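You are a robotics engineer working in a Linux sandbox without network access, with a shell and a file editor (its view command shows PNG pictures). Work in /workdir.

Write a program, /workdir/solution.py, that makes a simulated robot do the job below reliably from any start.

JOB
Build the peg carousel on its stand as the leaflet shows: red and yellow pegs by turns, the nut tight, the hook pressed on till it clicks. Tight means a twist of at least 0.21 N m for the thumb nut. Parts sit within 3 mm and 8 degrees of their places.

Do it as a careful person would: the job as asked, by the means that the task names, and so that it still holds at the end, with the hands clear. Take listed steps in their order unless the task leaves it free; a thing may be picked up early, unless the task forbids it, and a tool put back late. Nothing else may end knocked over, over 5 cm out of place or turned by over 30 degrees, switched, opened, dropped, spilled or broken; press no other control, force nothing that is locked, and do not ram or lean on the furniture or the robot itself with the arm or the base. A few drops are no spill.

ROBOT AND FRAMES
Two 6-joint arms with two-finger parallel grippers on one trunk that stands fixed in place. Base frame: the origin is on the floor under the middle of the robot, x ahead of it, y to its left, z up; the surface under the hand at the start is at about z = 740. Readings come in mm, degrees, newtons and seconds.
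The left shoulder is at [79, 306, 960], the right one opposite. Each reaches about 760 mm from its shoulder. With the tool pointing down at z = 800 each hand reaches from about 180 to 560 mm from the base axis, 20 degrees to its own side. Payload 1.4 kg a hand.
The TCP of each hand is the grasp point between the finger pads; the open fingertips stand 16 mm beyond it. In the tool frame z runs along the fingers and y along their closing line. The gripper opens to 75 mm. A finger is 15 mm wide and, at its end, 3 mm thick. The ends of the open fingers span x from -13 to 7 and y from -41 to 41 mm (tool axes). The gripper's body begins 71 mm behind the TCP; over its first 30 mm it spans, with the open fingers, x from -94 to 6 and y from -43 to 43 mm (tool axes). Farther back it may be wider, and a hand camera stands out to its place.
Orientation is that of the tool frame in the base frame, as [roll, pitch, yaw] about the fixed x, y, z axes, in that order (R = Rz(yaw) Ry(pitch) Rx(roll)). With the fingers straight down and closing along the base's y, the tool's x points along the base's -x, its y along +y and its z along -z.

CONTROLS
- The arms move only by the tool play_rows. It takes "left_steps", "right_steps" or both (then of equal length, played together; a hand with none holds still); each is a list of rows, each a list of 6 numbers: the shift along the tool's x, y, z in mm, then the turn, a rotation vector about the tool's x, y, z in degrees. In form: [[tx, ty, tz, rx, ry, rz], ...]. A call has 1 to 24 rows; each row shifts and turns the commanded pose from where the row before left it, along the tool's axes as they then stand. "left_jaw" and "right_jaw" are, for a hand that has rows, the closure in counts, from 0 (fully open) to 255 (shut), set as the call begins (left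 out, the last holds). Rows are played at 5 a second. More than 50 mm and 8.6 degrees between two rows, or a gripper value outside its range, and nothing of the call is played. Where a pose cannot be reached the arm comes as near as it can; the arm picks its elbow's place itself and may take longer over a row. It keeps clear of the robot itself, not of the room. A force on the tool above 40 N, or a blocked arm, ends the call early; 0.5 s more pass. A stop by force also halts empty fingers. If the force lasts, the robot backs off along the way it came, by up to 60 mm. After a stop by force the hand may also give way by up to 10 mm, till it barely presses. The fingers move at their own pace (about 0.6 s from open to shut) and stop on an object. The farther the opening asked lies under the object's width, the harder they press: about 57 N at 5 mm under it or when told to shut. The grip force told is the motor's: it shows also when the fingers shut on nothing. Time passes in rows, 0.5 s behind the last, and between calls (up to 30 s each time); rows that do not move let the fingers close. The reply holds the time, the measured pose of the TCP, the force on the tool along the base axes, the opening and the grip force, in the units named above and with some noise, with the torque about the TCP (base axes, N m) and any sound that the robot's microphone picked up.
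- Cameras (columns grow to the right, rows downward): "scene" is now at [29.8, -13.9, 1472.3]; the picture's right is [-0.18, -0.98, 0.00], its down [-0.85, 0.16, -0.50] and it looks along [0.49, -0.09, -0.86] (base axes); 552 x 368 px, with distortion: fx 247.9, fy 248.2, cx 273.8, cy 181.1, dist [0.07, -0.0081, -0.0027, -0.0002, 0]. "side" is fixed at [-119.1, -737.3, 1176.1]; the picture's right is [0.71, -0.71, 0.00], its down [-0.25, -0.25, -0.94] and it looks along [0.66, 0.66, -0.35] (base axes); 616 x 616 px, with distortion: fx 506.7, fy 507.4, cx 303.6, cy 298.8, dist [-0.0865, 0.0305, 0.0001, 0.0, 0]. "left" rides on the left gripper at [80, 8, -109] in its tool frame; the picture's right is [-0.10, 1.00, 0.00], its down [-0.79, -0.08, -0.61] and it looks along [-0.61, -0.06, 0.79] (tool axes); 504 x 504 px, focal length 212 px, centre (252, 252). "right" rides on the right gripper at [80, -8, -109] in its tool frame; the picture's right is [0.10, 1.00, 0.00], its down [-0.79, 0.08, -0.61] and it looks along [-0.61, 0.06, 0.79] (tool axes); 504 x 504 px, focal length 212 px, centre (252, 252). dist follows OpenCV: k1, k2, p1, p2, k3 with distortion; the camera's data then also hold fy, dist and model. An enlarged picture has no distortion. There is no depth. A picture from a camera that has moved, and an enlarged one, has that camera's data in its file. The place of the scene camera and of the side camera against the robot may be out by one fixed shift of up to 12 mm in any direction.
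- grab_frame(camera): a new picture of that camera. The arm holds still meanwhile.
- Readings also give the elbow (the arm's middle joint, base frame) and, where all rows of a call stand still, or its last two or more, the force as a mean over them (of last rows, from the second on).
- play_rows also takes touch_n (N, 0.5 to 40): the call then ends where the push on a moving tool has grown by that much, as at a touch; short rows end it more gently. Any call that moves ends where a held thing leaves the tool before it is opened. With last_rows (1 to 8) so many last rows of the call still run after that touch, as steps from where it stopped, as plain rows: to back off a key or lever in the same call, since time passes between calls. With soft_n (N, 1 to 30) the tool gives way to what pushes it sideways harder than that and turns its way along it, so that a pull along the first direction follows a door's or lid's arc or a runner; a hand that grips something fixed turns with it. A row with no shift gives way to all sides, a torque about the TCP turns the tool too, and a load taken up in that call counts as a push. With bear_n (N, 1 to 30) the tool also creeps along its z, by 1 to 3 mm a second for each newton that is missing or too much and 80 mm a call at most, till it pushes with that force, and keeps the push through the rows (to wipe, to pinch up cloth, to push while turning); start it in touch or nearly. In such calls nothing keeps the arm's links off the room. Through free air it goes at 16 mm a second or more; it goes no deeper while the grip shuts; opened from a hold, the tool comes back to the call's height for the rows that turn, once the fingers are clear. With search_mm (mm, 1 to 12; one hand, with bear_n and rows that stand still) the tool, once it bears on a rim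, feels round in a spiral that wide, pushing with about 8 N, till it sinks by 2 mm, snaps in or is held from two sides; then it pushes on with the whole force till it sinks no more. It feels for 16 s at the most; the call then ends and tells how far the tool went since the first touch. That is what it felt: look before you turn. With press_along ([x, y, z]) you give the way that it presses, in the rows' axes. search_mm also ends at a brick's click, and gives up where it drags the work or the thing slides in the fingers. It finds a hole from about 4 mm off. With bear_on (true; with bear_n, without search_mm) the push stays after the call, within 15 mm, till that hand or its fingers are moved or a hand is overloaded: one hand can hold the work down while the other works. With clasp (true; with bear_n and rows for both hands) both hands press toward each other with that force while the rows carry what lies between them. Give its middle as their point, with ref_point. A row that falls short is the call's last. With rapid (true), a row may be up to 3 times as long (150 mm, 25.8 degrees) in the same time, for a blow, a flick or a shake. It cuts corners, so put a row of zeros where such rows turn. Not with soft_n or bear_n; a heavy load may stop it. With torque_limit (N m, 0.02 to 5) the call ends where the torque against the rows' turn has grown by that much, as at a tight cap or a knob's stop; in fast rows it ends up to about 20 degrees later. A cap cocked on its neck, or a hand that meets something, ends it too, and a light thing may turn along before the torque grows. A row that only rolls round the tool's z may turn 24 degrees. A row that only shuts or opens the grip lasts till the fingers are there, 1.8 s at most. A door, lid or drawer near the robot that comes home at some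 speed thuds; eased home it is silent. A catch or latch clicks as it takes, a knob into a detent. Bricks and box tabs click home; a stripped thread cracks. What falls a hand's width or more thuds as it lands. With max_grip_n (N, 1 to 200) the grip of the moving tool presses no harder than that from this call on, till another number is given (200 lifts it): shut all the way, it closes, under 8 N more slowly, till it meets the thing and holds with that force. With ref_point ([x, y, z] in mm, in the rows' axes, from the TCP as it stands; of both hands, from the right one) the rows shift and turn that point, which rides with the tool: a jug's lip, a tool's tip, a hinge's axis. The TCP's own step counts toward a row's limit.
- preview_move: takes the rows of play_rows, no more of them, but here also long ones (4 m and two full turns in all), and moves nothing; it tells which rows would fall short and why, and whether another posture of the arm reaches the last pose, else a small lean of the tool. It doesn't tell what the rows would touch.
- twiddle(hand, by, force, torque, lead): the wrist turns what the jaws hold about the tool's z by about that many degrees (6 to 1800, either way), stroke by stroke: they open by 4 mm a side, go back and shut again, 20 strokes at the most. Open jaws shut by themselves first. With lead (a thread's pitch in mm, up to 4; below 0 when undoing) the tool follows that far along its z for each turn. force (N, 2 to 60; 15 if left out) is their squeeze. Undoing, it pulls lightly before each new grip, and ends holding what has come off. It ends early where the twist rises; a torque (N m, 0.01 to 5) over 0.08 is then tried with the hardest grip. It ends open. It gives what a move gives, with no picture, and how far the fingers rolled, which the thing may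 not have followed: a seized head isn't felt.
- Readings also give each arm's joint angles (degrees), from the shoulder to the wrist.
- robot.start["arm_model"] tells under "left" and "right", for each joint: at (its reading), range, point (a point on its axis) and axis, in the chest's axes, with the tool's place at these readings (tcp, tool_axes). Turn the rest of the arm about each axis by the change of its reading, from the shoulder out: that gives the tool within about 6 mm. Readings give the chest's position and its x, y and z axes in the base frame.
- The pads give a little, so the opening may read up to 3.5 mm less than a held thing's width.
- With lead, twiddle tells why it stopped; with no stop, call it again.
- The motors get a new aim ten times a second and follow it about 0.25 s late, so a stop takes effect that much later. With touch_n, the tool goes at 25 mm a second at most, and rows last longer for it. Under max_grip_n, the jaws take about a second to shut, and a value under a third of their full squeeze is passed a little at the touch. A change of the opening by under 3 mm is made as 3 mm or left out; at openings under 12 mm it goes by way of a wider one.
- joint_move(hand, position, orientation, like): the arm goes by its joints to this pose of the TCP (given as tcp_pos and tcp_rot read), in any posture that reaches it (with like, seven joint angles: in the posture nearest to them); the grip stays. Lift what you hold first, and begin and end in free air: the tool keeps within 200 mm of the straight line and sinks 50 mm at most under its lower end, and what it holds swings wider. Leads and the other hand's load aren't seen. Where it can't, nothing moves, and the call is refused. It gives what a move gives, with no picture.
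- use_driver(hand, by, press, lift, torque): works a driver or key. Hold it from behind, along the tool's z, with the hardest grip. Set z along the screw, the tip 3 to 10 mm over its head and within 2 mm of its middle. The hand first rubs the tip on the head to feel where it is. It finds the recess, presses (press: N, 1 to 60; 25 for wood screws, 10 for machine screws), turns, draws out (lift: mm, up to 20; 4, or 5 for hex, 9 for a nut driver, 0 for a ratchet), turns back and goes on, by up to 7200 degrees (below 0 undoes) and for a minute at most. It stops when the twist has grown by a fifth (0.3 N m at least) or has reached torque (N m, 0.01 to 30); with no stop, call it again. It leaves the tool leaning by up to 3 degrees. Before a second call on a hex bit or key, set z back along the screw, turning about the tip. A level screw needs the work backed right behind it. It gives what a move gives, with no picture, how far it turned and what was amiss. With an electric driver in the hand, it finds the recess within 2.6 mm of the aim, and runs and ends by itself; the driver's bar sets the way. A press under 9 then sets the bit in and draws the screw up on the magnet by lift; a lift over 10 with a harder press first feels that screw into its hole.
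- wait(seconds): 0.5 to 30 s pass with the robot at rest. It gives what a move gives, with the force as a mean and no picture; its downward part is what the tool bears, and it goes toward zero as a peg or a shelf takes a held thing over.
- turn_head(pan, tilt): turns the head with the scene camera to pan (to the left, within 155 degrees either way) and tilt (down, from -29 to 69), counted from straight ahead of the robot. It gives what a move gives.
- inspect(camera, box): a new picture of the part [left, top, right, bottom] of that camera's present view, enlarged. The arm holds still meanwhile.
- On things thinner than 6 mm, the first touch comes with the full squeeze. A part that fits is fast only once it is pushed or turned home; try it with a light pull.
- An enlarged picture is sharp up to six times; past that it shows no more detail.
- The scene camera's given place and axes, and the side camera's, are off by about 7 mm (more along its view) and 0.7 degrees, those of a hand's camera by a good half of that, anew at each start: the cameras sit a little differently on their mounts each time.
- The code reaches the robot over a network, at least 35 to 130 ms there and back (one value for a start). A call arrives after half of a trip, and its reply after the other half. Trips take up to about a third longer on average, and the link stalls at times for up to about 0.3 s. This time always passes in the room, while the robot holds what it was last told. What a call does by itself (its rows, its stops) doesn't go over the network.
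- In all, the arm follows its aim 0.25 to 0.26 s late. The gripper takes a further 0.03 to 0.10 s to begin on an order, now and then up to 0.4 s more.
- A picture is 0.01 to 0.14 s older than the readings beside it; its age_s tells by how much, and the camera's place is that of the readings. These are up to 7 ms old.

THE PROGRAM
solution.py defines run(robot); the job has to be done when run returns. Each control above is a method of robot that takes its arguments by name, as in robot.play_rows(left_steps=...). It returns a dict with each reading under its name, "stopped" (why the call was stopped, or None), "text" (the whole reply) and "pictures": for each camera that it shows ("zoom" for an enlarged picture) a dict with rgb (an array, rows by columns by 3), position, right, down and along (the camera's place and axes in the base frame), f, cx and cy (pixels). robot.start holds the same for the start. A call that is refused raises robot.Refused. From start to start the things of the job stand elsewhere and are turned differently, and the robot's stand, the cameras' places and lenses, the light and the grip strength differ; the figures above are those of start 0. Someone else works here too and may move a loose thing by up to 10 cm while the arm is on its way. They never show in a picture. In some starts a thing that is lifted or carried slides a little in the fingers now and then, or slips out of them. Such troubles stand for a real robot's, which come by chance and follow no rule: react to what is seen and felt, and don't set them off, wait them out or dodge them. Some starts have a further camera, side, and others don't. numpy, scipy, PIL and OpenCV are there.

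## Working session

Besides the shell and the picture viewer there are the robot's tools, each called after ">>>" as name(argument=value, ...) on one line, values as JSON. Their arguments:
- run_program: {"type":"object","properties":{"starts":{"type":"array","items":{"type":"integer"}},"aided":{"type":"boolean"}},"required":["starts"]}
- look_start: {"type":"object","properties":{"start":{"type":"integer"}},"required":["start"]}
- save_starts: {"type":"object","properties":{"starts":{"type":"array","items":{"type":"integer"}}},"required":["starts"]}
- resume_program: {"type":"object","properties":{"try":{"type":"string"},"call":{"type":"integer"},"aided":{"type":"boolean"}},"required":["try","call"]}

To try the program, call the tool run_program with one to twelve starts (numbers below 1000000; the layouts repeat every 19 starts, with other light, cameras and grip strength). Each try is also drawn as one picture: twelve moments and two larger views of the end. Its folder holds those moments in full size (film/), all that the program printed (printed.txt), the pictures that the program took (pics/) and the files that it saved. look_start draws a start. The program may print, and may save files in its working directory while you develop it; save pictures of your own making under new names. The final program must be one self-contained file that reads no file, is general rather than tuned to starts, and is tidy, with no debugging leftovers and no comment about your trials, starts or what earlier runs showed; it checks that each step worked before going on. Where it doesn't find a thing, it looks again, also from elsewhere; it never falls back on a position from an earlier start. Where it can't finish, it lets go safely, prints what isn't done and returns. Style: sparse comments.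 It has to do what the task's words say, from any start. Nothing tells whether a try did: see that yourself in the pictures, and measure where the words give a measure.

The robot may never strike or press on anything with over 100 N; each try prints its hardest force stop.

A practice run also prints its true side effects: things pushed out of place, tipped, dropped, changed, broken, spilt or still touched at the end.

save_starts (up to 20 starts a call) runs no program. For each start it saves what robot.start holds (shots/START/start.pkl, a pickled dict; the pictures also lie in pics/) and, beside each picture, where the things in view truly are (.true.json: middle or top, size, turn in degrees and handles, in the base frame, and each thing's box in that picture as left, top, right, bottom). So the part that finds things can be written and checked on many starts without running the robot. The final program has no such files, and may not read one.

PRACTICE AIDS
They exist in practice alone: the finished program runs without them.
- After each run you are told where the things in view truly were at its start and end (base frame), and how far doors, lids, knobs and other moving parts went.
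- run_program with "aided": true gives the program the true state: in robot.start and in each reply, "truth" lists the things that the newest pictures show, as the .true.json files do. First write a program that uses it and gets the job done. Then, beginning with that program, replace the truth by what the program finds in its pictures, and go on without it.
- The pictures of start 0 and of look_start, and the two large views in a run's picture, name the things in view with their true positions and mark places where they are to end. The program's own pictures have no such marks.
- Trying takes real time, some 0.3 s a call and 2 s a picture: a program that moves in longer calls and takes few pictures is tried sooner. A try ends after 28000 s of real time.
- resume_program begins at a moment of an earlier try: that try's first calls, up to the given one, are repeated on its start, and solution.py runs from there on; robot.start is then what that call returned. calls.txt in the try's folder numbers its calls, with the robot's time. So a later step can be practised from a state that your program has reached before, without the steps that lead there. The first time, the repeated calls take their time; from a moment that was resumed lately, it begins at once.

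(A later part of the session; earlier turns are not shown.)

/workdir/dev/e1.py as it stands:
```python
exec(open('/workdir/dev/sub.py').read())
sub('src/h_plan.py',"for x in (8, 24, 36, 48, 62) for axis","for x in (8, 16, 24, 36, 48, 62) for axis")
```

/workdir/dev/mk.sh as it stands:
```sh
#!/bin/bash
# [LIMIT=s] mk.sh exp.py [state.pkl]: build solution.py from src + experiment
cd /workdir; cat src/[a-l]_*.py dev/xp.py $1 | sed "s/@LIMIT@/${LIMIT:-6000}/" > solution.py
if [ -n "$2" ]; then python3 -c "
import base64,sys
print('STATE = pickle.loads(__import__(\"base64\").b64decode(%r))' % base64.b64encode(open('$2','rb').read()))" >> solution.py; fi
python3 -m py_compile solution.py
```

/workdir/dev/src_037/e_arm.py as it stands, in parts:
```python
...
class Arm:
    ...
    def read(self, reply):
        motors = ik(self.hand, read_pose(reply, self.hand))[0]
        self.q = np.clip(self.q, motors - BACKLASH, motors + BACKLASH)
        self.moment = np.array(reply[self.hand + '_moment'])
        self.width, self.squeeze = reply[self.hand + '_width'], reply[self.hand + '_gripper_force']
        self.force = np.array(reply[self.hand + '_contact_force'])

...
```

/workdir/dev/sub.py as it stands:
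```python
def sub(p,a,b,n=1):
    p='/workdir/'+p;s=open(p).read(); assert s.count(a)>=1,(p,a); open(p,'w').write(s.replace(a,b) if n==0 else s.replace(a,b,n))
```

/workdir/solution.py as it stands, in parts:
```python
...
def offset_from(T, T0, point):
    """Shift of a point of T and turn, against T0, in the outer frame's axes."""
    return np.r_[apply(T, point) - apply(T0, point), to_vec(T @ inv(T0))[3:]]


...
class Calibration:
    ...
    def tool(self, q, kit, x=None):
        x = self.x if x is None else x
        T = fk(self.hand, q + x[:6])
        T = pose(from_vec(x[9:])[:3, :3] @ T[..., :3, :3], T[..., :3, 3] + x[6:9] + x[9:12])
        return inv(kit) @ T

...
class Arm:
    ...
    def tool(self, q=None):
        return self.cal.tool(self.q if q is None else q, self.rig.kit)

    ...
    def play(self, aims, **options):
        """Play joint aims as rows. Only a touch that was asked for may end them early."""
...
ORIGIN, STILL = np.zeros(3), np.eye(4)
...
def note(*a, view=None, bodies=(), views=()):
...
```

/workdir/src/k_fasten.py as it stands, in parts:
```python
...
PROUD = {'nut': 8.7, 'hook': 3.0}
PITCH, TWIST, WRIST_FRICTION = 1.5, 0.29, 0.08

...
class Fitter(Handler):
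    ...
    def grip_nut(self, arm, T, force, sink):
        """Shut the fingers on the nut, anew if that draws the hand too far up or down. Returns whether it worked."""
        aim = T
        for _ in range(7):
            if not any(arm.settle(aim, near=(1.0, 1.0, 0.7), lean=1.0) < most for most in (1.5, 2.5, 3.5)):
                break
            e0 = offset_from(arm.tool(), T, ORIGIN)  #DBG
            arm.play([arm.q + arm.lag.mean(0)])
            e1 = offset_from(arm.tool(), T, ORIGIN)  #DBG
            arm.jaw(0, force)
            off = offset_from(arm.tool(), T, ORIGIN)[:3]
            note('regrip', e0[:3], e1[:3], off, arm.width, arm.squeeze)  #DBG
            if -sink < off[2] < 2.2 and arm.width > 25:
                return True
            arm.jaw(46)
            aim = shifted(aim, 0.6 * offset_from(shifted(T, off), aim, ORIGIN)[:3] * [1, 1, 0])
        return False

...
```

```bash
cd /workdir && python3 - <<'E'
import re,glob,numpy as np
for d in sorted(glob.glob('runs/03[2-6]_start*')):
    try: L=open(d+'/out.txt').read().split('\n')
    except: continue
    st=[l for l in L if ' stroke ' in l]
    if not st: continue
    tw=[float(l.split()[4]) for l in L if re.match(r'\d+ \d+s twist ',l)]
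    tu=[re.findall(r'\[([^\]]*)\]',l) for l in L if re.match(r'\d+ \d+s turned ',l)]
    mz=[float(t[2].split()[2]) for t in tu if len(t)>2]
    v=re.findall(r'\[([^\]]*)\]',st[-1])[0].split()
    print(d[5:], st[-1].split()[3], 'rv',v[3:], 'n',len(tw),'first10 %.2f'%np.median(tw[:10]),'last',tw[-4:],'spin mz %.2f'%(np.median(mz) if mz else -1))
E
```

```text
032_start58 right rv ['0.', '165.', '0.'] n 69 first10 0.00 last [0.08, 0.35, 0.41, 0.39] spin mz 0.07
032_start61 left rv ['0.', '150.', '0.'] n 46 first10 0.01 last [0.14, 0.23, 0.3, 0.39] spin mz 0.05
032_start65 right rv ['0.', '170.', '0.'] n 51 first10 -0.01 last [0.25, 0.32, 0.29, 0.27] spin mz 0.07
032_start66 left rv ['0.', '135.', '0.'] n 42 first10 0.03 last [0.24, 0.18, 0.43, 0.39] spin mz 0.11
032_start68 left rv ['0.', '160.', '0.'] n 74 first10 0.01 last [0.22, 0.29, 0.28, 0.4] spin mz 0.08
032_start69 left rv ['0.', '135.', '0.'] n 31 first10 0.04 last [0.27, 0.27, 0.29, 0.35] spin mz 0.11
032_start70 left rv ['0.', '175.', '0.'] n 20 first10 0.00 last [0.1, 0.21, 0.35, 0.43] spin mz 0.07
032_start72 left rv ['0.', '175.', '0.'] n 53 first10 0.06 last [0.22, 0.37, 0.25, 0.41] spin mz 0.10
032_start73 right rv ['0.', '135.', '0.'] n 24 first10 0.04 last [0.19, 0.29, 0.31, 0.28] spin mz 0.08
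032_start74 left rv ['0.', '180.', '0.'] n 48 first10 0.00 last [0.21, 0.18, 0.36, 0.38] spin mz 0.06
033_start109 right rv ['0.', '135.', '0.'] n 13 first10 0.16 last [0.23, 0.27, 0.33, 0.42] spin mz 0.09
033_start76 right rv ['0.', '145.', '0.'] n 34 first10 0.02 last [0.26, 0.24, 0.35, 0.39] spin mz 0.06
033_start78 right rv ['0.', '135.', '0.'] n 17 first10 0.03 last [0.15, 0.22, 0.37, 0.32] spin mz 0.10
033_start79 left rv ['0.', '135.', '0.'] n 24 first10 0.06 last [0.27, 0.29, 0.25, 0.45] spin mz 0.08
033_start81 left rv ['0.', '180.', '0.'] n 53 first10 -0.01 last [0.24, 0.29, 0.28, 0.31] spin mz 0.06
033_start82 left rv ['0.', '145.', '0.'] n 9 first10 0.02 last [0.02, 0.23, 0.4, 0.41] spin mz 0.06
033_start83 left rv ['0.', '160.', '0.'] n 62 first10 0.03 last [0.17, 0.22, 0.35, 0.45] spin mz 0.10
033_start86 right rv ['0.', '145.', '0.'] n 32 first10 0.04 last [0.19, 0.26, 0.25, 0.41] spin mz 0.07
033_start87 left rv ['0.', '160.', '0.'] n 68 first10 0.02 last [0.11, 0.26, 0.27, 0.43] spin mz 0.09
033_start90 right rv ['0.', '135.', '0.'] n 19 first10 0.02 last [0.24, 0.32, 0.26, 0.5] spin mz 0.09
033_start93 left rv ['0.', '180.', '0.'] n 21 first10 0.00 last [0.23, 0.25, 0.28, 0.37] spin mz 0.09
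033_start94 right rv ['0.', '145.', '0.'] n 18 first10 0.13 last [0.35, 0.28, 0.23, 0.4] spin mz 0.08
034_start106 left rv ['0.', '160.', '0.'] n 62 first10 0.04 last [0.32, 0.31, 0.21, 0.42] spin mz 0.09
034_start112 left rv ['0.', '180.', '0.'] n 47 first10 0.01 last [0.26, 0.23, 0.33, 0.39] spin mz 0.09
034_start128 right rv ['0.', '135.', '0.'] n 19 first10 0.04 last [0.21, 0.27, 0.26, 0.4] spin mz 0.08
034_start77 right rv ['0.', '165.', '0.'] n 49 first10 0.01 last [0.31, 0.25, 0.3, 0.33] spin mz 0.07
034_start80 left rv ['0.', '140.', '0.'] n 29 first10 0.04 last [0.2, 0.23, 0.25, 0.39] spin mz 0.07
034_start84 right rv ['0.', '170.', '0.'] n 86 first10 0.08 last [0.06, 0.26, 0.35, 0.47] spin mz 0.07
034_start85 right rv ['0.', '135.', '0.'] n 102 first10 0.07 last [0.2, 0.36, 0.25, 0.26] spin mz 0.10
034_start88 left rv ['0.', '135.', '0.'] n 21 first10 0.03 last [0.18, 0.31, 0.26, 0.36] spin mz 0.11
034_start89 left rv ['0.', '170.', '0.'] n 46 first10 -0.01 last [0.08, 0.29, 0.37, 0.43] spin mz 0.08
034_start91 left rv ['0.', '175.', '0.'] n 49 first10 0.01 last [0.14, 0.15, 0.34, 0.38] spin mz 0.08
034_start92 right rv ['0.', '135.', '0.'] n 22 first10 0.04 last [0.24, 0.23, 0.31, 0.36] spin mz 0.09
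034_start95 right rv ['0.', '135.', '0.'] n 33 first10 0.03 last [0.2, 0.27, 0.39, 0.29] spin mz 0.08
```

```bash
cd /workdir && python3 - <<'E'
exec(open('/workdir/dev/sub.py').read())
sub('src/k_fasten.py',"""            arm.play([arm.q + arm.lag.mean(0)])
            e1 = offset_from(arm.tool(), T, ORIGIN)  #DBG
""","")
sub('src/k_fasten.py',"note('regrip', e0[:3], e1[:3], off,","note('regrip', e0[:3], off,")
sub('src/k_fasten.py',"1.5, 0.29, 0.08","1.5, 0.33, 0.08")
E
cp -r src dev/src_039 && LIMIT=7000 dev/mk.sh dev/full.py && python3 -c "import ast;ast.parse(open('solution.py').read())"
```

```text
(no output)
```

>>> run_program(starts=[110,111,113,114,115,116,117,118,119,120,121,122])

```text
start 110: the program ran to its end; ended at 1946 s after 1168 calls; force stops 0; side effects: none; picture: runs/039_start110/film.png
truly, at the start (base frame, mm): carousel arm middle [374.0, 311.0, 755.0], turned -178.0 degrees; carousel arm middle [378.0, 415.0, 763.0], turned -89.0 degrees; carousel arm middle [467.0, 416.0, 763.0], turned -90.0 degrees; carousel arm middle [519.0, 304.0, 755.0], turned 152.0 degrees; carousel arm middle [546.0, 448.0, 763.0], turned -80.0 degrees; carousel arm middle [632.0, 450.0, 758.0], turned 132.0 degrees; hub cover middle [743.0, -130.0, 748.0], turned 72.0 degrees; red hanging peg middle [466.0, -16.0, 781.0], turned 10.0 degrees; red hanging peg middle [506.0, -147.0, 781.0], turned 54.0 degrees; red hanging peg middle [455.0, -170.0, 787.0], turned -90.0 degrees; yellow hanging peg middle [365.0, -26.0, 781.0], turned -56.0 degrees; yellow hanging peg middle [336.0, -100.0, 781.0], turned -15.0 degrees; yellow hanging peg middle [421.0, -208.0, 781.0], turned -89.0 degrees; thumb nut middle [586.0, -68.0, 754.0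], turned -124.0 degrees; swivel hook middle [560.0, 52.0, 756.0], turned 97.0 degrees
truly, at the end (base frame, mm): carousel arm middle [577.0, 109.0, 811.0], turned -32.0 degrees; carousel arm middle [511.0, 229.0, 811.0], turned 89.0 degrees; carousel arm middle [510.0, 71.0, 811.0], turned -90.0 degrees; carousel arm middle [578.0, 189.0, 811.0], turned 30.0 degrees; carousel arm middle [443.0, 192.0, 811.0], turned 148.0 degrees; carousel arm middle [441.0, 111.0, 811.0], turned -151.0 degrees; hub cover middle [510.0, 150.0, 830.0], turned 84.0 degrees; red hanging peg middle [405.0, 217.0, 800.0], turned 146.0 degrees; red hanging peg middle [510.0, 26.0, 800.0], turned 90.0 degrees; red hanging peg middle [617.0, 212.0, 800.0], turned -150.0 degrees; yellow hanging peg middle [615.0, 85.0, 800.0], turned 149.0 degrees; yellow hanging peg middle [402.0, 90.0, 800.0], turned 29.0 degrees; yellow hanging peg middle [512.0, 273.0, 800.0], turned -91.0 degrees; thumb nut middle [510.0, 150.0, 843.0], turned -109.0 degrees; swivel hook middle [510.0, 150.0, 891.0], turned -70.0 degrees
UNDONE []

start 111: the program ran to its end; ended at 1950 s after 1311 calls; force stops 0; side effects: none; picture: runs/039_start111/film.png
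truly, at the start (base frame, mm): carousel arm middle [521.0, 160.0, 755.0], turned 6.0 degrees; carousel arm middle [425.0, 249.0, 762.0], turned 145.0 degrees; carousel arm middle [646.0, 121.0, 755.0], turned -74.0 degrees; carousel arm middle [473.0, 366.0, 755.0], turned -177.0 degrees; carousel arm middle [566.0, 253.0, 763.0], turned 30.0 degrees; carousel arm middle [671.0, 320.0, 762.0], turned -93.0 degrees; hub cover middle [635.0, -300.0, 757.0], turned -90.0 degrees; red hanging peg middle [489.0, -149.0, 781.0], turned -17.0 degrees; red hanging peg middle [537.0, -264.0, 781.0], turned -23.0 degrees; red hanging peg middle [554.0, -353.0, 781.0], turned -63.0 degrees; yellow hanging peg middle [458.0, -231.0, 781.0], turned 9.0 degrees; yellow hanging peg middle [392.0, -247.0, 781.0], turned -67.0 degrees; yellow hanging peg middle [435.0, -320.0, 787.0], turned -90.0 degrees; thumb nut middle [650.0, -200.0, 754.0], turned -90.0 degrees; swivel hook middle [630.0, -107.0, 756.0], turned 166.0 degrees
truly, at the end (base frame, mm): carousel arm middle [627.0, -41.0, 811.0], turned -32.0 degrees; carousel arm middle [561.0, 79.0, 811.0], turned 90.0 degrees; carousel arm middle [492.0, -39.0, 811.0], turned -150.0 degrees; carousel arm middle [628.0, 40.0, 811.0], turned 31.0 degrees; carousel arm middle [558.0, -79.0, 811.0], turned -92.0 degrees; carousel arm middle [492.0, 39.0, 811.0], turned 150.0 degrees; hub cover middle [559.0, 0.0, 830.0], turned -113.0 degrees; red hanging peg middle [556.0, -123.0, 800.0], turned -92.0 degrees; red hanging peg middle [666.0, 63.0, 800.0], turned 30.0 degrees; red hanging peg middle [453.0, 62.0, 800.0], turned -30.0 degrees; yellow hanging peg middle [561.0, 124.0, 800.0], turned 89.0 degrees; yellow hanging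 peg middle [453.0, -61.0, 800.0], turned 30.0 degrees; yellow hanging peg middle [664.0, -65.0, 800.0], turned -32.0 degrees; thumb nut middle [560.0, 0.0, 843.0], turned -78.0 degrees; swivel hook middle [560.0, 0.0, 891.0], turned -30.0 degrees
UNDONE []

start 113: the program ran to its end; ended at 1847 s after 1176 calls; force stops 0; side effects: none; picture: runs/039_start113/film.png
truly, at the start (base frame, mm): carousel arm middle [375.0, 216.0, 763.0], turned -90.0 degrees; carousel arm middle [421.0, 216.0, 763.0], turned -90.0 degrees; carousel arm middle [486.0, 269.0, 762.0], turned -112.0 degrees; carousel arm middle [695.0, 293.0, 751.0], turned 94.0 degrees; carousel arm middle [579.0, 171.0, 758.0], turned -177.0 degrees; carousel arm middle [538.0, 101.0, 755.0], turned 3.0 degrees; hub cover middle [585.0, -350.0, 757.0], turned -90.0 degrees; red hanging peg middle [455.0, -270.0, 787.0], turned -90.0 degrees; red hanging peg middle [434.0, -324.0, 781.0], turned 178.0 degrees; red hanging peg middle [440.0, -438.0, 781.0], turned 99.0 degrees; yellow hanging peg middle [397.0, -216.0, 781.0], turned 135.0 degrees; yellow hanging peg middle [385.0, -320.0, 787.0], turned -90.0 degrees; yellow hanging peg middle [359.0, -396.0, 781.0], turned -109.0 degrees; thumb nut middle [600.0, -250.0, 754.0], turned -90.0 degrees; swivel hook middle [530.0, -250.0, 789.0], turned -90.0 degrees
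truly, at the end (base frame, mm): carousel arm middle [578.0, -11.0, 811.0], turned 31.0 degrees; carousel arm middle [510.0, 28.0, 811.0], turned 90.0 degrees; carousel arm middle [509.0, -129.0, 811.0], turned -90.0 degrees; carousel arm middle [441.0, -88.0, 811.0], turned -151.0 degrees; carousel arm middle [442.0, -10.0, 811.0], turned 150.0 degrees; carousel arm middle [577.0, -91.0, 811.0], turned -30.0 degrees; hub cover middle [509.0, -50.0, 830.0], turned -54.0 degrees; red hanging peg middle [510.0, -174.0, 800.0], turned -89.0 degrees; red hanging peg middle [616.0, 12.0, 800.0], turned -147.0 degrees; red hanging peg middle [402.0, 12.0, 800.0], turned 151.0 degrees; yellow hanging peg middle [402.0, -110.0, 800.0], turned -151.0 degrees; yellow hanging peg middle [616.0, -113.0, 800.0], turned -30.0 degrees; yellow hanging peg middle [510.0, 73.0, 800.0], turned -88.0 degrees; thumb nut middle [510.0, -50.0, 843.0], turned -119.0 degrees; swivel hook middle [510.0, -50.0, 891.0], turned -171.0 degrees
UNDONE []

start 114: the program ran to its end; ended at 2059 s after 1272 calls; force stops 0; side effects: none; picture: runs/039_start114/film.png
truly, at the start (base frame, mm): carousel arm middle [470.0, 165.0, 755.0], turned 10.0 degrees; carousel arm middle [483.0, 28.0, 755.0], turned -145.0 degrees; carousel arm middle [469.0, 256.0, 755.0], turned -5.0 degrees; carousel arm middle [563.0, 166.0, 763.0], turned -90.0 degrees; carousel arm middle [645.0, 45.0, 755.0], turned 10.0 degrees; carousel arm middle [703.0, 194.0, 759.0], turned 171.0 degrees; hub cover middle [656.0, -406.0, 757.0], turned 117.0 degrees; red hanging peg middle [484.0, -290.0, 786.0], turned 47.0 degrees; red hanging peg middle [505.0, -370.0, 787.0], turned -90.0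 degrees; red hanging peg middle [538.0, -471.0, 781.0], turned 113.0 degrees; yellow hanging peg middle [435.0, -320.0, 787.0], turned -90.0 degrees; yellow hanging peg middle [415.0, -414.0, 786.0], turned -43.0 degrees; yellow hanging peg middle [433.0, -481.0, 781.0], turned -95.0 degrees; thumb nut middle [618.0, -190.0, 754.0], turned 139.0 degrees; swivel hook middle [580.0, -300.0, 789.0], turned -90.0 degrees
truly, at the end (base frame, mm): carousel arm middle [559.0, -179.0, 811.0], turned -90.0 degrees; carousel arm middle [627.0, -141.0, 811.0], turned -32.0 degrees; carousel arm middle [561.0, -21.0, 811.0], turned 90.0 degrees; carousel arm middle [492.0, -139.0, 811.0], turned -150.0 degrees; carousel arm middle [628.0, -61.0, 811.0], turned 30.0 degrees; carousel arm middle [492.0, -61.0, 811.0], turned 151.0 degrees; hub cover middle [560.0, -100.0, 830.0], turned 75.0 degrees; red hanging peg middle [560.0, -223.0, 800.0], turned 91.0 degrees; red hanging peg middle [667.0, -39.0, 800.0], turned -148.0 degrees; red hanging peg middle [453.0, -38.0, 800.0], turned 151.0 degrees; yellow hanging peg middle [562.0, 23.0, 800.0], turned -90.0 degrees; yellow hanging peg middle [665.0, -165.0, 800.0], turned -32.0 degrees; yellow hanging peg middle [454.0, -162.0, 800.0], turned 30.0 degrees; thumb nut middle [560.0, -100.0, 843.0], turned 114.0 degrees; swivel hook middle [560.0, -100.0, 891.0], turned -131.0 degrees
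UNDONE []

start 115: the program ran to its end; ended at 1911 s after 1135 calls; force stops 0; side effects: none; picture: runs/039_start115/film.png
truly, at the start (base frame, mm): carousel arm middle [375.0, 166.0, 763.0], turned -90.0 degrees; carousel arm middle [507.0, 264.0, 755.0], turned 80.0 degrees; carousel arm middle [428.0, 28.0, 755.0], turned 158.0 degrees; carousel arm middle [604.0, 32.0, 755.0], turned 108.0 degrees; carousel arm middle [559.0, 166.0, 763.0], turned -90.0 degrees; carousel arm middle [633.0, 169.0, 762.0], turned -120.0 degrees; hub cover middle [653.0, -416.0, 757.0], turned 11.0 degrees; red hanging peg middle [480.0, -263.0, 781.0], turned -1.0 degrees; red hanging peg middle [505.0, -351.0, 781.0], turned 27.0 degrees; red hanging peg middle [514.0, -432.0, 781.0], turned -90.0 degrees; yellow hanging peg middle [439.0, -238.0, 781.0], turned 43.0 degrees; yellow hanging peg middle [360.0, -375.0, 781.0], turned -81.0 degrees; yellow hanging peg middle [358.0, -413.0, 781.0], turned -159.0 degrees; thumb nut middle [588.0, -279.0, 754.0], turned -133.0 degrees; swivel hook middle [569.0, -199.0, 756.0], turned -168.0 degrees
truly, at the end (base frame, mm): carousel arm middle [578.0, -61.0, 811.0], turned 30.0 degrees; carousel arm middle [442.0, -60.0, 811.0], turned 150.0 degrees; carousel arm middle [577.0, -141.0, 811.0], turned -32.0 degrees; carousel arm middle [511.0, -21.0, 811.0], turned 90.0 degrees; carousel arm middle [509.0, -178.0, 811.0], turned -90.0 degrees; carousel arm middle [441.0, -138.0, 811.0], turned -150.0 degrees; hub cover middle [510.0, -100.0, 830.0], turned 6.0 degrees; red hanging peg middle [617.0, -38.0, 800.0], turned 30.0 degrees; red hanging peg middle [403.0, -38.0, 800.0], turned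 -30.0 degrees; red hanging peg middle [510.0, -223.0, 800.0], turned -90.0 degrees; yellow hanging peg middle [402.0, -160.0, 800.0], turned 31.0 degrees; yellow hanging peg middle [510.0, 23.0, 800.0], turned -89.0 degrees; yellow hanging peg middle [615.0, -164.0, 800.0], turned 149.0 degrees; thumb nut middle [510.0, -100.0, 843.0], turned -136.0 degrees; swivel hook middle [510.0, -100.0, 891.0], turned 131.0 degrees
UNDONE []

start 116: the program ran to its end; ended at 1855 s after 1206 calls; force stops 0; side effects: none; picture: runs/039_start116/film.png
truly, at the start (base frame, mm): carousel arm middle [461.0, 113.0, 755.0], turned -87.0 degrees; carousel arm middle [463.0, 330.0, 758.0], turned 87.0 degrees; carousel arm middle [538.0, 262.0, 763.0], turned -79.0 degrees; carousel arm middle [660.0, 295.0, 763.0], turned 142.0 degrees; carousel arm middle [564.0, 146.0, 755.0], turned 162.0 degrees; carousel arm middle [652.0, 150.0, 755.0], turned -92.0 degrees; hub cover middle [623.0, -317.0, 757.0], turned 103.0 degrees; red hanging peg middle [478.0, -190.0, 781.0], turned -134.0 degrees; red hanging peg middle [505.0, -270.0, 787.0], turned -90.0 degrees; red hanging peg middle [532.0, -389.0, 781.0], turned -82.0 degrees; yellow hanging peg middle [408.0, -196.0, 781.0], turned 49.0 degrees; yellow hanging peg middle [462.0, -277.0, 781.0], turned -4.0 degrees; yellow hanging peg middle [413.0, -359.0, 781.0], turned -4.0 degrees; thumb nut middle [625.0, -170.0, 754.0], turned -170.0 degrees; swivel hook middle [557.0, -222.0, 757.0], turned -175.0 degrees
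truly, at the end (base frame, mm): carousel arm middle [558.0, -78.0, 811.0], turned -91.0 degrees; carousel arm middle [628.0, -40.0, 811.0], turned -30.0 degrees; carousel arm middle [561.0, 79.0, 811.0], turned 90.0 degrees; carousel arm middle [492.0, 40.0, 811.0], turned 151.0 degrees; carousel arm middle [628.0, 39.0, 811.0], turned 30.0 degrees; carousel arm middle [491.0, -38.0, 811.0], turned -151.0 degrees; hub cover middle [560.0, 0.0, 830.0], turned 60.0 degrees; red hanging peg middle [454.0, 62.0, 800.0], turned -28.0 degrees; red hanging peg middle [668.0, 63.0, 800.0], turned -149.0 degrees; red hanging peg middle [557.0, -123.0, 800.0], turned -91.0 degrees; yellow hanging peg middle [561.0, 123.0, 800.0], turned 90.0 degrees; yellow hanging peg middle [453.0, -60.0, 800.0], turned 29.0 degrees; yellow hanging peg middle [667.0, -63.0, 800.0], turned -30.0 degrees; thumb nut middle [560.0, 0.0, 843.0], turned -157.0 degrees; swivel hook middle [560.0, 0.0, 891.0], turned 148.0 degrees
UNDONE []

start 117: the program ran to its end; ended at 1928 s after 1254 calls; force stops 0; side effects: none; picture: runs/039_start117/film.png
truly, at the start (base frame, mm): carousel arm middle [376.0, 141.0, 755.0], turned -179.0 degrees; carousel arm middle [539.0, 372.0, 755.0], turned 1.0 degrees; carousel arm middle [467.0, 266.0, 763.0], turned -90.0 degrees; carousel arm middle [674.0, 322.0, 750.0], turned 112.0 degrees; carousel arm middle [381.0, 278.0, 763.0], turned 151.0 degrees; carousel arm middle [597.0, 145.0, 755.0], turned -137.0 degrees; hub cover middle [648.0, -304.0, 757.0], turned -160.0 degrees; red hanging peg middle [436.0, -168.0, 781.0], turned -150.0 degrees; red hanging peg middle [499.0, -279.0, 781.0], turned 83.0 degrees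; red hanging peg middle [502.0, -360.0, 781.0], turned 97.0 degrees; yellow hanging peg middle [368.0, -191.0, 787.0], turned 101.0 degrees; yellow hanging peg middle [385.0, -270.0, 787.0], turned -90.0 degrees; yellow hanging peg middle [387.0, -367.0, 781.0], turned 171.0 degrees; thumb nut middle [552.0, -213.0, 754.0], turned 174.0 degrees; swivel hook middle [519.0, -135.0, 756.0], turned -33.0 degrees
truly, at the end (base frame, mm): carousel arm middle [578.0, 40.0, 811.0], turned 31.0 degrees; carousel arm middle [508.0, -79.0, 811.0], turned -92.0 degrees; carousel arm middle [578.0, -40.0, 811.0], turned -30.0 degrees; carousel arm middle [442.0, -39.0, 811.0], turned -150.0 degrees; carousel arm middle [510.0, 79.0, 811.0], turned 91.0 degrees; carousel arm middle [442.0, 40.0, 811.0], turned 150.0 degrees; hub cover middle [509.0, 0.0, 830.0], turned 180.0 degrees; red hanging peg middle [616.0, 63.0, 800.0], turned -149.0 degrees; red hanging peg middle [507.0, -124.0, 800.0], turned 88.0 degrees; red hanging peg middle [404.0, 63.0, 800.0], turned 150.0 degrees; yellow hanging peg middle [403.0, -61.0, 800.0], turned -150.0 degrees; yellow hanging peg middle [509.0, 124.0, 800.0], turned -89.0 degrees; yellow hanging peg middle [617.0, -62.0, 800.0], turned 150.0 degrees; thumb nut middle [510.0, 0.0, 843.0], turned -137.0 degrees; swivel hook middle [510.0, 0.0, 891.0], turned 149.0 degrees
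UNDONE []

start 118: the program ran to its end; ended at 1684 s after 1103 calls; force stops 0; side effects: none; picture: runs/039_start118/film.png
truly, at the start (base frame, mm): carousel arm middle [388.0, 225.0, 755.0], turned -98.0 degrees; carousel arm middle [642.0, 404.0, 752.0], turned -3.0 degrees; carousel arm middle [436.0, 184.0, 755.0], turned 91.0 degrees; carousel arm middle [605.0, 161.0, 755.0], turned 63.0 degrees; carousel arm middle [504.0, 364.0, 762.0], turned -57.0 degrees; carousel arm middle [386.0, 408.0, 755.0], turned 178.0 degrees; hub cover middle [565.0, -266.0, 757.0], turned 50.0 degrees; red hanging peg middle [494.0, -148.0, 781.0], turned -29.0 degrees; red hanging peg middle [455.0, -220.0, 787.0], turned -90.0 degrees; red hanging peg middle [455.0, -270.0, 787.0], turned -90.0 degrees; yellow hanging peg middle [400.0, -184.0, 786.0], turned 90.0 degrees; yellow hanging peg middle [385.0, -220.0, 787.0], turned -90.0 degrees; yellow hanging peg middle [370.0, -333.0, 781.0], turned -99.0 degrees; thumb nut middle [569.0, -40.0, 754.0], turned 88.0 degrees; swivel hook middle [530.0, -94.0, 756.0], turned -66.0 degrees
truly, at the end (base frame, mm): carousel arm middle [578.0, 10.0, 811.0], turned -30.0 degrees; carousel arm middle [441.0, 12.0, 811.0], turned -150.0 degrees; carousel arm middle [578.0, 89.0, 811.0], turned 31.0 degrees; carousel arm middle [442.0, 90.0, 811.0], turned 150.0 degrees; carousel arm middle [507.0, -29.0, 811.0], turned -93.0 degrees; carousel arm middle [510.0, 129.0, 811.0], turned 90.0 degrees; hub cover middle [510.0, 50.0, 830.0], turned 49.0 degrees; red hanging peg middle [505.0, -74.0, 800.0], turned 87.0 degrees; red hanging peg middle [616.0, 113.0, 800.0], turned -149.0 degrees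; red hanging peg middle [403.0, 111.0, 800.0], turned -29.0 degrees; yellow hanging peg middle [511.0, 174.0, 800.0], turned 90.0 degrees; yellow hanging peg middle [616.0, -13.0, 800.0], turned -30.0 degrees; yellow hanging peg middle [403.0, -11.0, 800.0], turned -150.0 degrees; thumb nut middle [510.0, 50.0, 843.0], turned 44.0 degrees; swivel hook middle [510.0, 50.0, 891.0], turned 148.0 degrees
UNDONE []

start 119: the program ran to its end; ended at 1595 s after 964 calls; force stops 0; side effects: none; picture: runs/039_start119/film.png
truly, at the start (base frame, mm): carousel arm middle [325.0, 466.0, 763.0], turned -90.0 degrees; carousel arm middle [371.0, 466.0, 763.0], turned -90.0 degrees; carousel arm middle [512.0, 512.0, 762.0], turned -87.0 degrees; carousel arm middle [525.0, 357.0, 755.0], turned 1.0 degrees; carousel arm middle [356.0, 358.0, 755.0], turned 23.0 degrees; carousel arm middle [609.0, 548.0, 750.0], turned -100.0 degrees; hub cover middle [621.0, -96.0, 755.0], turned 118.0 degrees; red hanging peg middle [397.0, 50.0, 781.0], turned -35.0 degrees; red hanging peg middle [444.0, -56.0, 781.0], turned -56.0 degrees; red hanging peg middle [379.0, -138.0, 781.0], turned 116.0 degrees; yellow hanging peg middle [356.0, 54.0, 781.0], turned 150.0 degrees; yellow hanging peg middle [280.0, -63.0, 781.0], turned 1.0 degrees; yellow hanging peg middle [288.0, -134.0, 781.0], turned 13.0 degrees; thumb nut middle [513.0, 28.0, 754.0], turned 73.0 degrees; swivel hook middle [499.0, 76.0, 756.0], turned -20.0 degrees; carousel hub middle [460.0, 200.0, 828.0], turned -90.0 degrees
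truly, at the end (base frame, mm): carousel arm middle [461.0, 278.0, 811.0], turned 89.0 degrees; carousel arm middle [460.0, 121.0, 811.0], turned -90.0 degrees; carousel arm middle [393.0, 242.0, 811.0], turned 148.0 degrees; carousel arm middle [528.0, 160.0, 811.0], turned -30.0 degrees; carousel arm middle [528.0, 239.0, 811.0], turned 30.0 degrees; carousel arm middle [392.0, 161.0, 811.0], turned -150.0 degrees; hub cover middle [460.0, 200.0, 830.0], turned 113.0 degrees; red hanging peg middle [356.0, 266.0, 800.0], turned -33.0 degrees; red hanging peg middle [460.0, 77.0, 800.0], turned -89.0 degrees; red hanging peg middle [567.0, 261.0, 800.0], turned 30.0 degrees; yellow hanging peg middle [463.0, 323.0, 800.0], turned -91.0 degrees; yellow hanging peg middle [567.0, 139.0, 800.0], turned -30.0 degrees; yellow hanging peg middle [353.0, 138.0, 800.0], turned 32.0 degrees; thumb nut middle [460.0, 200.0, 843.0], turned 108.0 degrees; swivel hook middle [460.0, 200.0, 891.0], turned 29.0 degrees
UNDONE []

start 120: the program ran to its end; ended at 1727 s after 1108 calls; force stops 0; side effects: none; picture: runs/039_start120/film.png
truly, at the start (base frame, mm): carousel arm middle [510.0, 420.0, 755.0], turned -171.0 degrees; carousel arm middle [504.0, 193.0, 755.0], turned -176.0 degrees; carousel arm middle [614.0, 175.0, 755.0], turned -87.0 degrees; carousel arm middle [413.0, 298.0, 763.0], turned 81.0 degrees; carousel arm middle [559.0, 316.0, 763.0], turned -90.0 degrees; carousel arm middle [671.0, 396.0, 753.0], turned 61.0 degrees; hub cover middle [616.0, -182.0, 757.0], turned 175.0 degrees; red hanging peg middle [475.0, -56.0, 781.0], turned -139.0 degrees; red hanging peg middle [455.0, -220.0, 787.0], turned -90.0 degrees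; red hanging peg middle [455.0, -270.0, 787.0], turned -90.0 degrees; yellow hanging peg middle [410.0, -87.0, 781.0], turned -51.0 degrees; yellow hanging peg middle [385.0, -220.0, 787.0], turned -90.0 degrees; yellow hanging peg middle [385.0, -270.0, 787.0], turned -90.0 degrees; thumb nut middle [593.0, -78.0, 754.0], turned -113.0 degrees; swivel hook middle [518.0, -175.0, 756.0], turned 34.0 degrees
truly, at the end (base frame, mm): carousel arm middle [510.0, 129.0, 811.0], turned 90.0 degrees; carousel arm middle [578.0, 89.0, 811.0], turned 30.0 degrees; carousel arm middle [442.0, 11.0, 811.0], turned -149.0 degrees; carousel arm middle [578.0, 11.0, 811.0], turned -29.0 degrees; carousel arm middle [508.0, -28.0, 811.0], turned -91.0 degrees; carousel arm middle [442.0, 89.0, 811.0], turned 151.0 degrees; hub cover middle [510.0, 51.0, 830.0], turned 152.0 degrees; red hanging peg middle [507.0, -74.0, 800.0], turned -92.0 degrees; red hanging peg middle [617.0, 112.0, 800.0], turned -150.0 degrees; red hanging peg middle [403.0, 112.0, 800.0], turned -29.0 degrees; yellow hanging peg middle [403.0, -13.0, 800.0], turned 31.0 degrees; yellow hanging peg middle [510.0, 173.0, 800.0], turned -90.0 degrees; yellow hanging peg middle [617.0, -11.0, 800.0], turned -29.0 degrees; thumb nut middle [510.0, 50.0, 843.0], turned -101.0 degrees; swivel hook middle [510.0, 50.0, 891.0], turned 88.0 degrees
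UNDONE []

start 121: the program ran to its end; ended at 1777 s after 1179 calls; force stops 0; side effects: none; picture: runs/039_start121/film.png
truly, at the start (base frame, mm): carousel arm middle [375.0, 316.0, 763.0], turned -90.0 degrees; carousel arm middle [421.0, 316.0, 763.0], turned -90.0 degrees; carousel arm middle [649.0, 410.0, 752.0], turned 0.0 degrees; carousel arm middle [578.0, 183.0, 755.0], turned 79.0 degrees; carousel arm middle [530.0, 332.0, 760.0], turned -3.0 degrees; carousel arm middle [412.0, 160.0, 755.0], turned 166.0 degrees; hub cover middle [638.0, -228.0, 757.0], turned 93.0 degrees; red hanging peg middle [513.0, -78.0, 781.0], turned -9.0 degrees; red hanging peg middle [527.0, -246.0, 781.0], turned 131.0 degrees; red hanging peg middle [455.0, -270.0, 787.0], turned -90.0 degrees; yellow hanging peg middle [415.0, -128.0, 781.0], turned -179.0 degrees; yellow hanging peg middle [385.0, -220.0, 787.0], turned -90.0 degrees; yellow hanging peg middle [385.0, -270.0, 787.0], turned -90.0 degrees; thumb nut middle [600.0, -150.0, 754.0], turned -90.0 degrees; swivel hook middle [584.0, -91.0, 756.0], turned 31.0 degrees
truly, at the end (base frame, mm): carousel arm middle [577.0, 10.0, 811.0], turned -31.0 degrees; carousel arm middle [511.0, 129.0, 811.0], turned 89.0 degrees; carousel arm middle [509.0, -28.0, 811.0], turned -90.0 degrees; carousel arm middle [443.0, 91.0, 811.0], turned 149.0 degrees; carousel arm middle [442.0, 11.0, 811.0], turned -150.0 degrees; carousel arm middle [578.0, 89.0, 811.0], turned 30.0 degrees; hub cover middle [510.0, 50.0, 830.0], turned 52.0 degrees; red hanging peg middle [617.0, 112.0, 800.0], turned -151.0 degrees; red hanging peg middle [510.0, -73.0, 800.0], turned 90.0 degrees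; red hanging peg middle [404.0, 113.0, 800.0], turned -31.0 degrees; yellow hanging peg middle [403.0, -11.0, 800.0], turned -150.0 degrees; yellow hanging peg middle [512.0, 173.0, 800.0], turned -91.0 degrees; yellow hanging peg middle [615.0, -14.0, 800.0], turned -31.0 degrees; thumb nut middle [510.0, 50.0, 843.0], turned -132.0 degrees; swivel hook middle [510.0, 50.0, 891.0], turned 69.0 degrees
UNDONE []

start 122: the program ran to its end; ended at 1880 s after 1135 calls; force stops 0; side effects: none; picture: runs/039_start122/film.png
truly, at the start (base frame, mm): carousel arm middle [535.0, 1.0, 755.0], turned -123.0 degrees; carousel arm middle [444.0, 144.0, 763.0], turned -10.0 degrees; carousel arm middle [406.0, 71.0, 755.0], turned -7.0 degrees; carousel arm middle [433.0, 277.0, 753.0], turned 29.0 degrees; carousel arm middle [559.0, 166.0, 763.0], turned -90.0 degrees; carousel arm middle [639.0, 31.0, 755.0], turned -87.0 degrees; hub cover middle [685.0, -369.0, 753.0], turned 87.0 degrees; red hanging peg middle [422.0, -306.0, 781.0], turned 58.0 degrees; red hanging peg middle [468.0, -366.0, 786.0], turned 90.0 degrees; red hanging peg middle [423.0, -478.0, 781.0], turned 128.0 degrees; yellow hanging peg middle [381.0, -275.0, 781.0], turned 73.0 degrees; yellow hanging peg middle [385.0, -370.0, 787.0], turned -90.0 degrees; yellow hanging peg middle [385.0, -420.0, 787.0], turned -90.0 degrees; thumb nut middle [548.0, -275.0, 754.0], turned -100.0 degrees; swivel hook middle [510.0, -328.0, 756.0], turned 16.0 degrees; carousel hub middle [510.0, -100.0, 828.0], turned -90.0 degrees
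truly, at the end (base frame, mm): carousel arm middle [579.0, -62.0, 811.0], turned 29.0 degrees; carousel arm middle [442.0, -139.0, 811.0], turned -149.0 degrees; carousel arm middle [577.0, -140.0, 811.0], turned -30.0 degrees; carousel arm middle [510.0, -179.0, 811.0], turned -89.0 degrees; carousel arm middle [511.0, -21.0, 811.0], turned 90.0 degrees; carousel arm middle [442.0, -60.0, 811.0], turned 149.0 degrees; hub cover middle [510.0, -100.0, 830.0], turned 122.0 degrees; red hanging peg middle [511.0, -223.0, 800.0], turned 91.0 degrees; red hanging peg middle [618.0, -41.0, 800.0], turned -152.0 degrees; red hanging peg middle [404.0, -36.0, 800.0], turned 149.0 degrees; yellow hanging peg middle [616.0, -163.0, 800.0], turned -30.0 degrees; yellow hanging peg middle [510.0, 23.0, 800.0], turned -90.0 degrees; yellow hanging peg middle [403.0, -162.0, 800.0], turned 31.0 degrees; thumb nut middle [510.0, -100.0, 843.0], turned 97.0 degrees; swivel hook middle [510.0, -100.0, 891.0], turned 89.0 degrees
UNDONE []
```

```bash
cd /workdir && export OMP_NUM_THREADS=1; python3 dev/a1.py 039 110 111 113 114 115 116 117 118 119 120 121 122 | cut -c1-140; grep -c TROUBLE runs/039_start*/out.txt
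```

```text
== 110
  939s hub  -0.6  -0.3  -2.2  -2.1   0.1   0.0  -1.4 | sup 0.83 |                                    
  985s hub  -0.7  -0.3  -2.2  -2.1   0.1  -0.0  -1.4 | sup 0.84 |                                    
 1487s hub  -2.2  -1.1  -2.2  -4.8  -1.9  -0.9  -3.6 | sup 0.86 |                                    
 1945s hub  -1.7  -0.3  -1.8  -4.6  -1.5   0.0  -3.5 | sup 0.81 |   0.2  -1.5  -4.4  -2.0  -0.3  -3.9
== 111
  802s hub   0.1  -0.1  -1.3   1.2  -0.7  -1.6  -0.7 | sup 0.88 |                                    
 1435s hub  -2.7  -0.4  -2.3  -0.7  -1.5  -4.6  -1.3 | sup 0.78 |                                    
 1949s hub  -2.1   1.7  -1.5  -0.1  -0.9  -3.7  -3.5 | sup 0.85 |   1.7  -0.1   0.5  -0.7  -4.4  -4.3
== 113
  899s hub   0.0   0.6   0.1  -0.1  -0.7   0.7   0.2 | sup 0.91 |                                    
 1370s hub  -3.0  -1.1  -0.3  -0.4  -2.3  -1.0  -2.0 | sup 0.74 |                                    
 1846s hub  -2.8   0.2   0.2   0.0  -1.8   0.1  -1.7 | sup 0.91 |   0.2   0.3   0.3  -1.7  -0.6  -1.3
== 114
 1062s hub   0.8  -0.3  -1.3   0.8   1.0   0.7   0.2 | sup 0.79 |                                    
 1564s hub  -2.7  -3.0  -1.6  -0.6  -0.7  -0.8  -2.9 | sup 0.54 |                                    
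 2059s hub  -2.6  -0.0  -2.1   0.0  -0.3  -0.4  -3.4 | sup 0.73 |   0.1  -1.9   0.0  -0.1  -0.4  -3.5
== 115
  810s hub  -0.2   0.8  -0.9  -0.8  -0.8   1.4  -0.6 | sup 0.78 |                                    
 1351s hub  -2.4  -1.0  -1.2  -0.9  -1.7  -0.9  -3.7 | sup 0.79 |                                    
 1910s hub  -1.9  -0.5  -1.2  -0.1  -1.1  -0.5  -3.4 | sup 0.80 |  -0.2  -0.0  -0.0  -1.8  -0.3  -3.1
== 116
  763s hub  -0.2  -0.2  -0.2   0.1  -1.1   0.4   0.3 | sup 0.90 |                                    
  930s hub  -1.3  -0.4  -0.6  -0.1  -1.4  -0.6  -0.5 | sup 0.89 |                                    
 1378s hub  -2.7  -0.2  -0.8  -0.5  -2.5  -2.9  -0.6 | sup 0.89 |                                    
 1854s hub  -2.9  -0.2  -0.9   0.0  -2.5  -2.7  -0.8 | sup 0.85 |   0.5  -1.0  -0.0  -2.4  -3.1  -1.4
== 117
  851s hub  -0.2   0.0   0.1  -1.9  -0.2   1.5   1.7 | sup 0.84 |                                    
 1440s hub  -1.7   0.8   0.9  -0.7  -1.1  -3.5  -1.2 | sup 0.81 |                                    
 1926s hub  -1.6   1.1   1.1  -0.5  -0.8  -3.0  -1.1 | sup 0.88 |   1.4   1.3  -0.6  -1.4  -3.5  -0.7
== 118
  701s hub  -0.3   0.1  -0.3   0.3  -0.4  -1.1   0.8 | sup 0.90 |                                    
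 1259s hub  -2.7  -0.6  -0.6  -0.2  -1.7  -4.8  -0.9 | sup 0.81 |                                    
 1683s hub  -2.7   0.2  -0.6   0.1  -1.4  -4.8  -1.0 | sup 0.79 |   0.8  -0.3   0.5  -1.4  -5.5  -1.6
== 119
  719s hub   0.1   2.4  -0.2  -1.1   1.0  -0.2   1.0 | sup 0.92 |                                    
 1197s hub  -2.4  -0.6  -3.1  -4.2  -0.7  -0.6  -0.7 | sup 0.90 |                                    
 1593s hub  -2.2  -0.3  -2.2  -4.3  -0.4   0.3  -0.1 | sup 0.80 |  -0.9  -2.4  -4.4   0.1  -0.4  -0.2
== 120
  713s hub   0.3   0.2  -0.6   0.8  -0.2  -0.5   0.9 | sup 0.88 |                                    
 1202s hub  -2.4  -1.2  -1.4  -0.1  -0.5  -3.4  -0.5 | sup 0.89 |                                    
 1726s hub  -1.9  -0.0  -0.2   0.7   0.2  -2.9   0.6 | sup 0.89 |  -0.2   0.3   0.4   0.5  -3.3  -0.2
== 121
  775s hub  -1.3   0.0  -0.7  -0.6  -1.9  -0.6   1.0 | sup 0.83 |                                    
 1330s hub  -2.8  -1.6  -2.8  -3.0  -1.5  -1.3  -2.3 | sup 0.86 |                                    
 1775s hub  -2.1  -0.6  -1.8  -2.0  -0.6  -0.5  -2.3 | sup 0.85 |  -0.3  -1.5  -1.3  -1.2  -0.8  -2.7
== 122
  839s hub  -0.7  -2.2  -0.8  -0.7  -0.5   0.2  -0.4 | sup 0.89 |                                    
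 1336s hub  -2.4  -3.3  -2.3  -2.8  -0.7  -0.2  -1.8 | sup 0.89 |                                    
 1775s hub  -1.6  -2.7  -1.2  -1.8   0.5   0.8  -1.2 | sup 0.89 |  -2.4   0.0  -1.7   0.4   0.8      
 1879s hub  -1.6  -2.7  -1.1  -1.8   0.5   0.8  -1.0 | sup 0.78 |  -2.4   0.1  -1.7   0.4   0.8  -1.6
runs/039_start110/out.txt:1
runs/039_start111/out.txt:1
runs/039_start113/out.txt:1
runs/039_start114/out.txt:1
runs/039_start115/out.txt:0
runs/039_start116/out.txt:2
runs/039_start117/out.txt:1
runs/039_start118/out.txt:0
runs/039_start119/out.txt:0
runs/039_start120/out.txt:0
runs/039_start121/out.txt:0
runs/039_start122/out.txt:1
```

```bash
cd /workdir && cat src/c_model.py && grep -n "hub" src/[d-l]_*.py | cut -c1-190
```

```text
# ---------------------------------------------------------------- the kit (mm)
# Kit frame: on the mat's top under the stud, x toward the leaflet, z up.

TABLE_Z, MAT_X, MAT_Y = -9.0, (-185.9, 141.8), (-387.5, 387.5)
HUB_TOP, STUD_TOP, SOCKET_RADIUS = 61.5, 111.5, 29.0
RACK_X, RACK_Y, RACK_TOP = (-55.0, -125.0), (-355.0, -185.0), 55.7
SPOKES = [30 + 60 * k for k in range(6)]
HEX = 1 / np.cos(np.pi / 6)


def make_stand():
    wood = [lathe([(49.5 * HEX, 36), (49.5 * HEX, 45.5)], 6), lathe([(25, 0), (25, 36)]),
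            lathe([(3.55, 0), (3.55, 7.1)], 12, at=(20, -200))]
    for a in SPOKES:
        wood += [lathe([(7, 0), (7, 61)], 20, at=(rot(EZ, a) @ EX * 92)[:2]),
                 block((44.4, 49.5), (-17, 17), (45.5, 53.5)) @ rot(EZ, a).T]
    wood += [block((-154.5, 115), (y - 4, y + 4), (0, 12.9)) for y in (240.1, 295.1)]
    for x in RACK_X:
        wood += [block((x + s * 6.7, x + s * 11), RACK_Y, (47.3, RACK_TOP)) for s in (-1, 1)]
        wood += [block((x - 10.6, x + 10.6), (y, y + s * 8), (0, 47.3)) for y, s in zip(RACK_Y, (1, -1))]
    return Shape([Solid(p, WOOD) for p in wood], [(rectangle(MAT_X, MAT_Y, 0), MAT)], step=2, halo=0)


def make_hub():
    sockets = [(rectangle((20.8, 37.2), (-4.2, 4.2), HUB_TOP) @ rot(EZ, a).T, PLAIN) for a in SPOKES]
    stud = lathe([(4.9, HUB_TOP), (4.9, STUD_TOP - 1.3), (3.9, STUD_TOP)])
    return Shape([Solid(lathe([(43 * HEX, 45.5), (43 * HEX, HUB_TOP)], 6), TEAL), Solid(stud, WHITE, crease=60)],
                 sockets, step=1, halo=0)


def make_arm():
    """x runs from the tab's middle to the eye, z = 0 is the bar's underside."""
    tab = np.r_[block((-7.7, 7.7), (-3.9, 3.9), (-9.6, 0)), rectangle((-6.9, 6.9), (-3.1, 3.1), -10.4)]
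    return Shape([Solid(rounded_block((-10, 82.6), (-6, 6), (0, 11.6), 0.8), WHITE, crease=50),
                  Solid(tab, WHITE, crease=50), Solid(block((104.8, 109), (-6, 6), (0, 8)), WHITE),
                  *(Solid(block((80, 109), (s * 6, s * 10.8), (0, 8)), WHITE) for s in (-1, 1))], step=1)


def make_peg(colour):
    """z = 0 is the head's underside; the legs are wide along x."""
    legs = np.concatenate([rectangle((-a, a), (-b, b), z) for a, b, z in
                           ((8.5, 5, 0), (8.5, 5, -20), (7.5, 5, -40.5), (3.6, 3.6, -50.2))])
    return Shape([Solid(rounded_block((-8.5, 8.5), (-10.5, 10.5), (0, 14), 1.7), colour, crease=50),
                  Solid(legs, colour)], step=1)


def make_cover():
    return Shape([Solid(lathe([(46, 0), (46, 3.2)], 48), TEAL), Solid(lathe([(15, 3.2), (15, 15.3)], 32), TEAL)],
                 [(circle(5.4, 15.3), PLAIN)], step=1)


def make_nut():
    return Shape([Solid(lathe([(14.5, 0), (14.5, 10.7)], 48), BLACK)], [(circle(6.14, 10.7), PLAIN)], step=0.7)


def make_hook():
    a = np.radians(np.linspace(-50, 200, 11))
    path = np.r_[[[0, 22.5], [0, 29.3]], np.c_[19.8 * np.cos(a), 55.1 + 19.8 * np.sin(a)]]
    return Shape([Solid(lathe([(10, 0), (10, 17.5), (5, 22.5)]), TEAL)] + wire(path, 3.65, TEAL),
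                 [(circle(5.4, 0)[::-1], PLAIN)], step=1)


STAND, HUB = make_stand(), make_hub()
SHAPES = {'arm': make_arm(), 'red': make_peg(RED), 'yellow': make_peg(YELLOW), 'cover': make_cover(),
          'nut': make_nut(), 'hook': make_hook()}


# ---------------------------------------------------------------- the gripper (tool frame)

def make_finger(side):
    """One finger with its pad at y = 0."""
    rows = [(TIP, 7, -5, 0, 2.8), (-11, 6.7, -28, 0.4, 7.8), (-41, 6.5, -64, 5, 20.5)]
    rings = [rectangle((a, b), (side * c, side * d), z) for z, a, b, c, d in rows]
    rings.append(block((6.5, -94), (side * 5, side * 25), (-49, -62)))
    return Shape([Solid(np.r_[a, b], DARK, drawn=n < 2) for n, (a, b) in enumerate(zip(rings, rings[1:]))], halo=1.5)


TIP = 15.6
FINGERS = {side: make_finger(side) for side in (-1, 1)}
PALM = Shape([Solid(block((-90, 7), (-43, 43), (-86, -59)), DARK),
              Solid(lathe([(32, -215), (32, -86)], 12, at=(-44, 0)), DARK)], halo=1.5)
CAMERA = Shape([Solid(block((-13, 13), (-21, 21), (-28, 0)) @ rot(EY, -37.6).T + [80, 0, -109], DARK),
                Solid(np.r_[block((-20, -10), (-14, 14), (-135, -105)), block((85, 95), (-14, 14), (-140, -118))], DARK)], halo=3)


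def gripper_bodies(T, width):
    return [(PALM, T)] + [(FINGERS[s], T @ pose(None, [0, s * width / 2, 0])) for s in (-1, 1)]
src/g_room.py:109:        self.parts, self.hub, self.slack = [], STILL.copy(), 0
src/g_room.py:120:        return [(STAND, STILL), (HUB, self.hub)] + [p.body for p in self.parts if p not in without and p.T is not None]
src/g_room.py:130:        return np.concatenate([self.fixed, cloud_of([(HUB, self.hub)])] + loose) - [0, 0, 0, self.slack]
src/g_room.py:138:    def move_hub(self, T):
src/g_room.py:141:                p.T = T @ inv(self.hub) @ p.T
src/g_room.py:142:        self.hub = T
src/h_plan.py:103:    """The places of a kind of part on the hub: a name and the poses that count as the same."""
src/i_see.py:101:        T, _, support = fit_body([view], HUB, world.hub, [(STILL, spread([1.5, 1.5, 0.05], [0.05, 0.05, 4]))], [8, 4, 2], others)
src/i_see.py:102:        note('hub', to_vec(T), support)  #DBG
src/i_see.py:104:            world.move_hub(T)
src/i_see.py:187:        x, y, z = apply(inv(self.world.hub), T[:3, 3])
src/i_see.py:220:            shape, T, doubt = HUB, world.hub, doubt_of([0.8, 0.8, 0.1], [0.1, 0.1, 2.0])
src/i_see.py:232:                world.move_hub(X)
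src/k_fasten.py:34:        return (base.T @ inv(PLACES['arm'][base.place][0]) if base else self.world.hub if place else STILL) @ seat
src/k_fasten.py:141:                T = pose(rot(EZ, yaws), apply(self.world.hub, EZ * STACK['nut'])) @ nut_grip(tilt)
```

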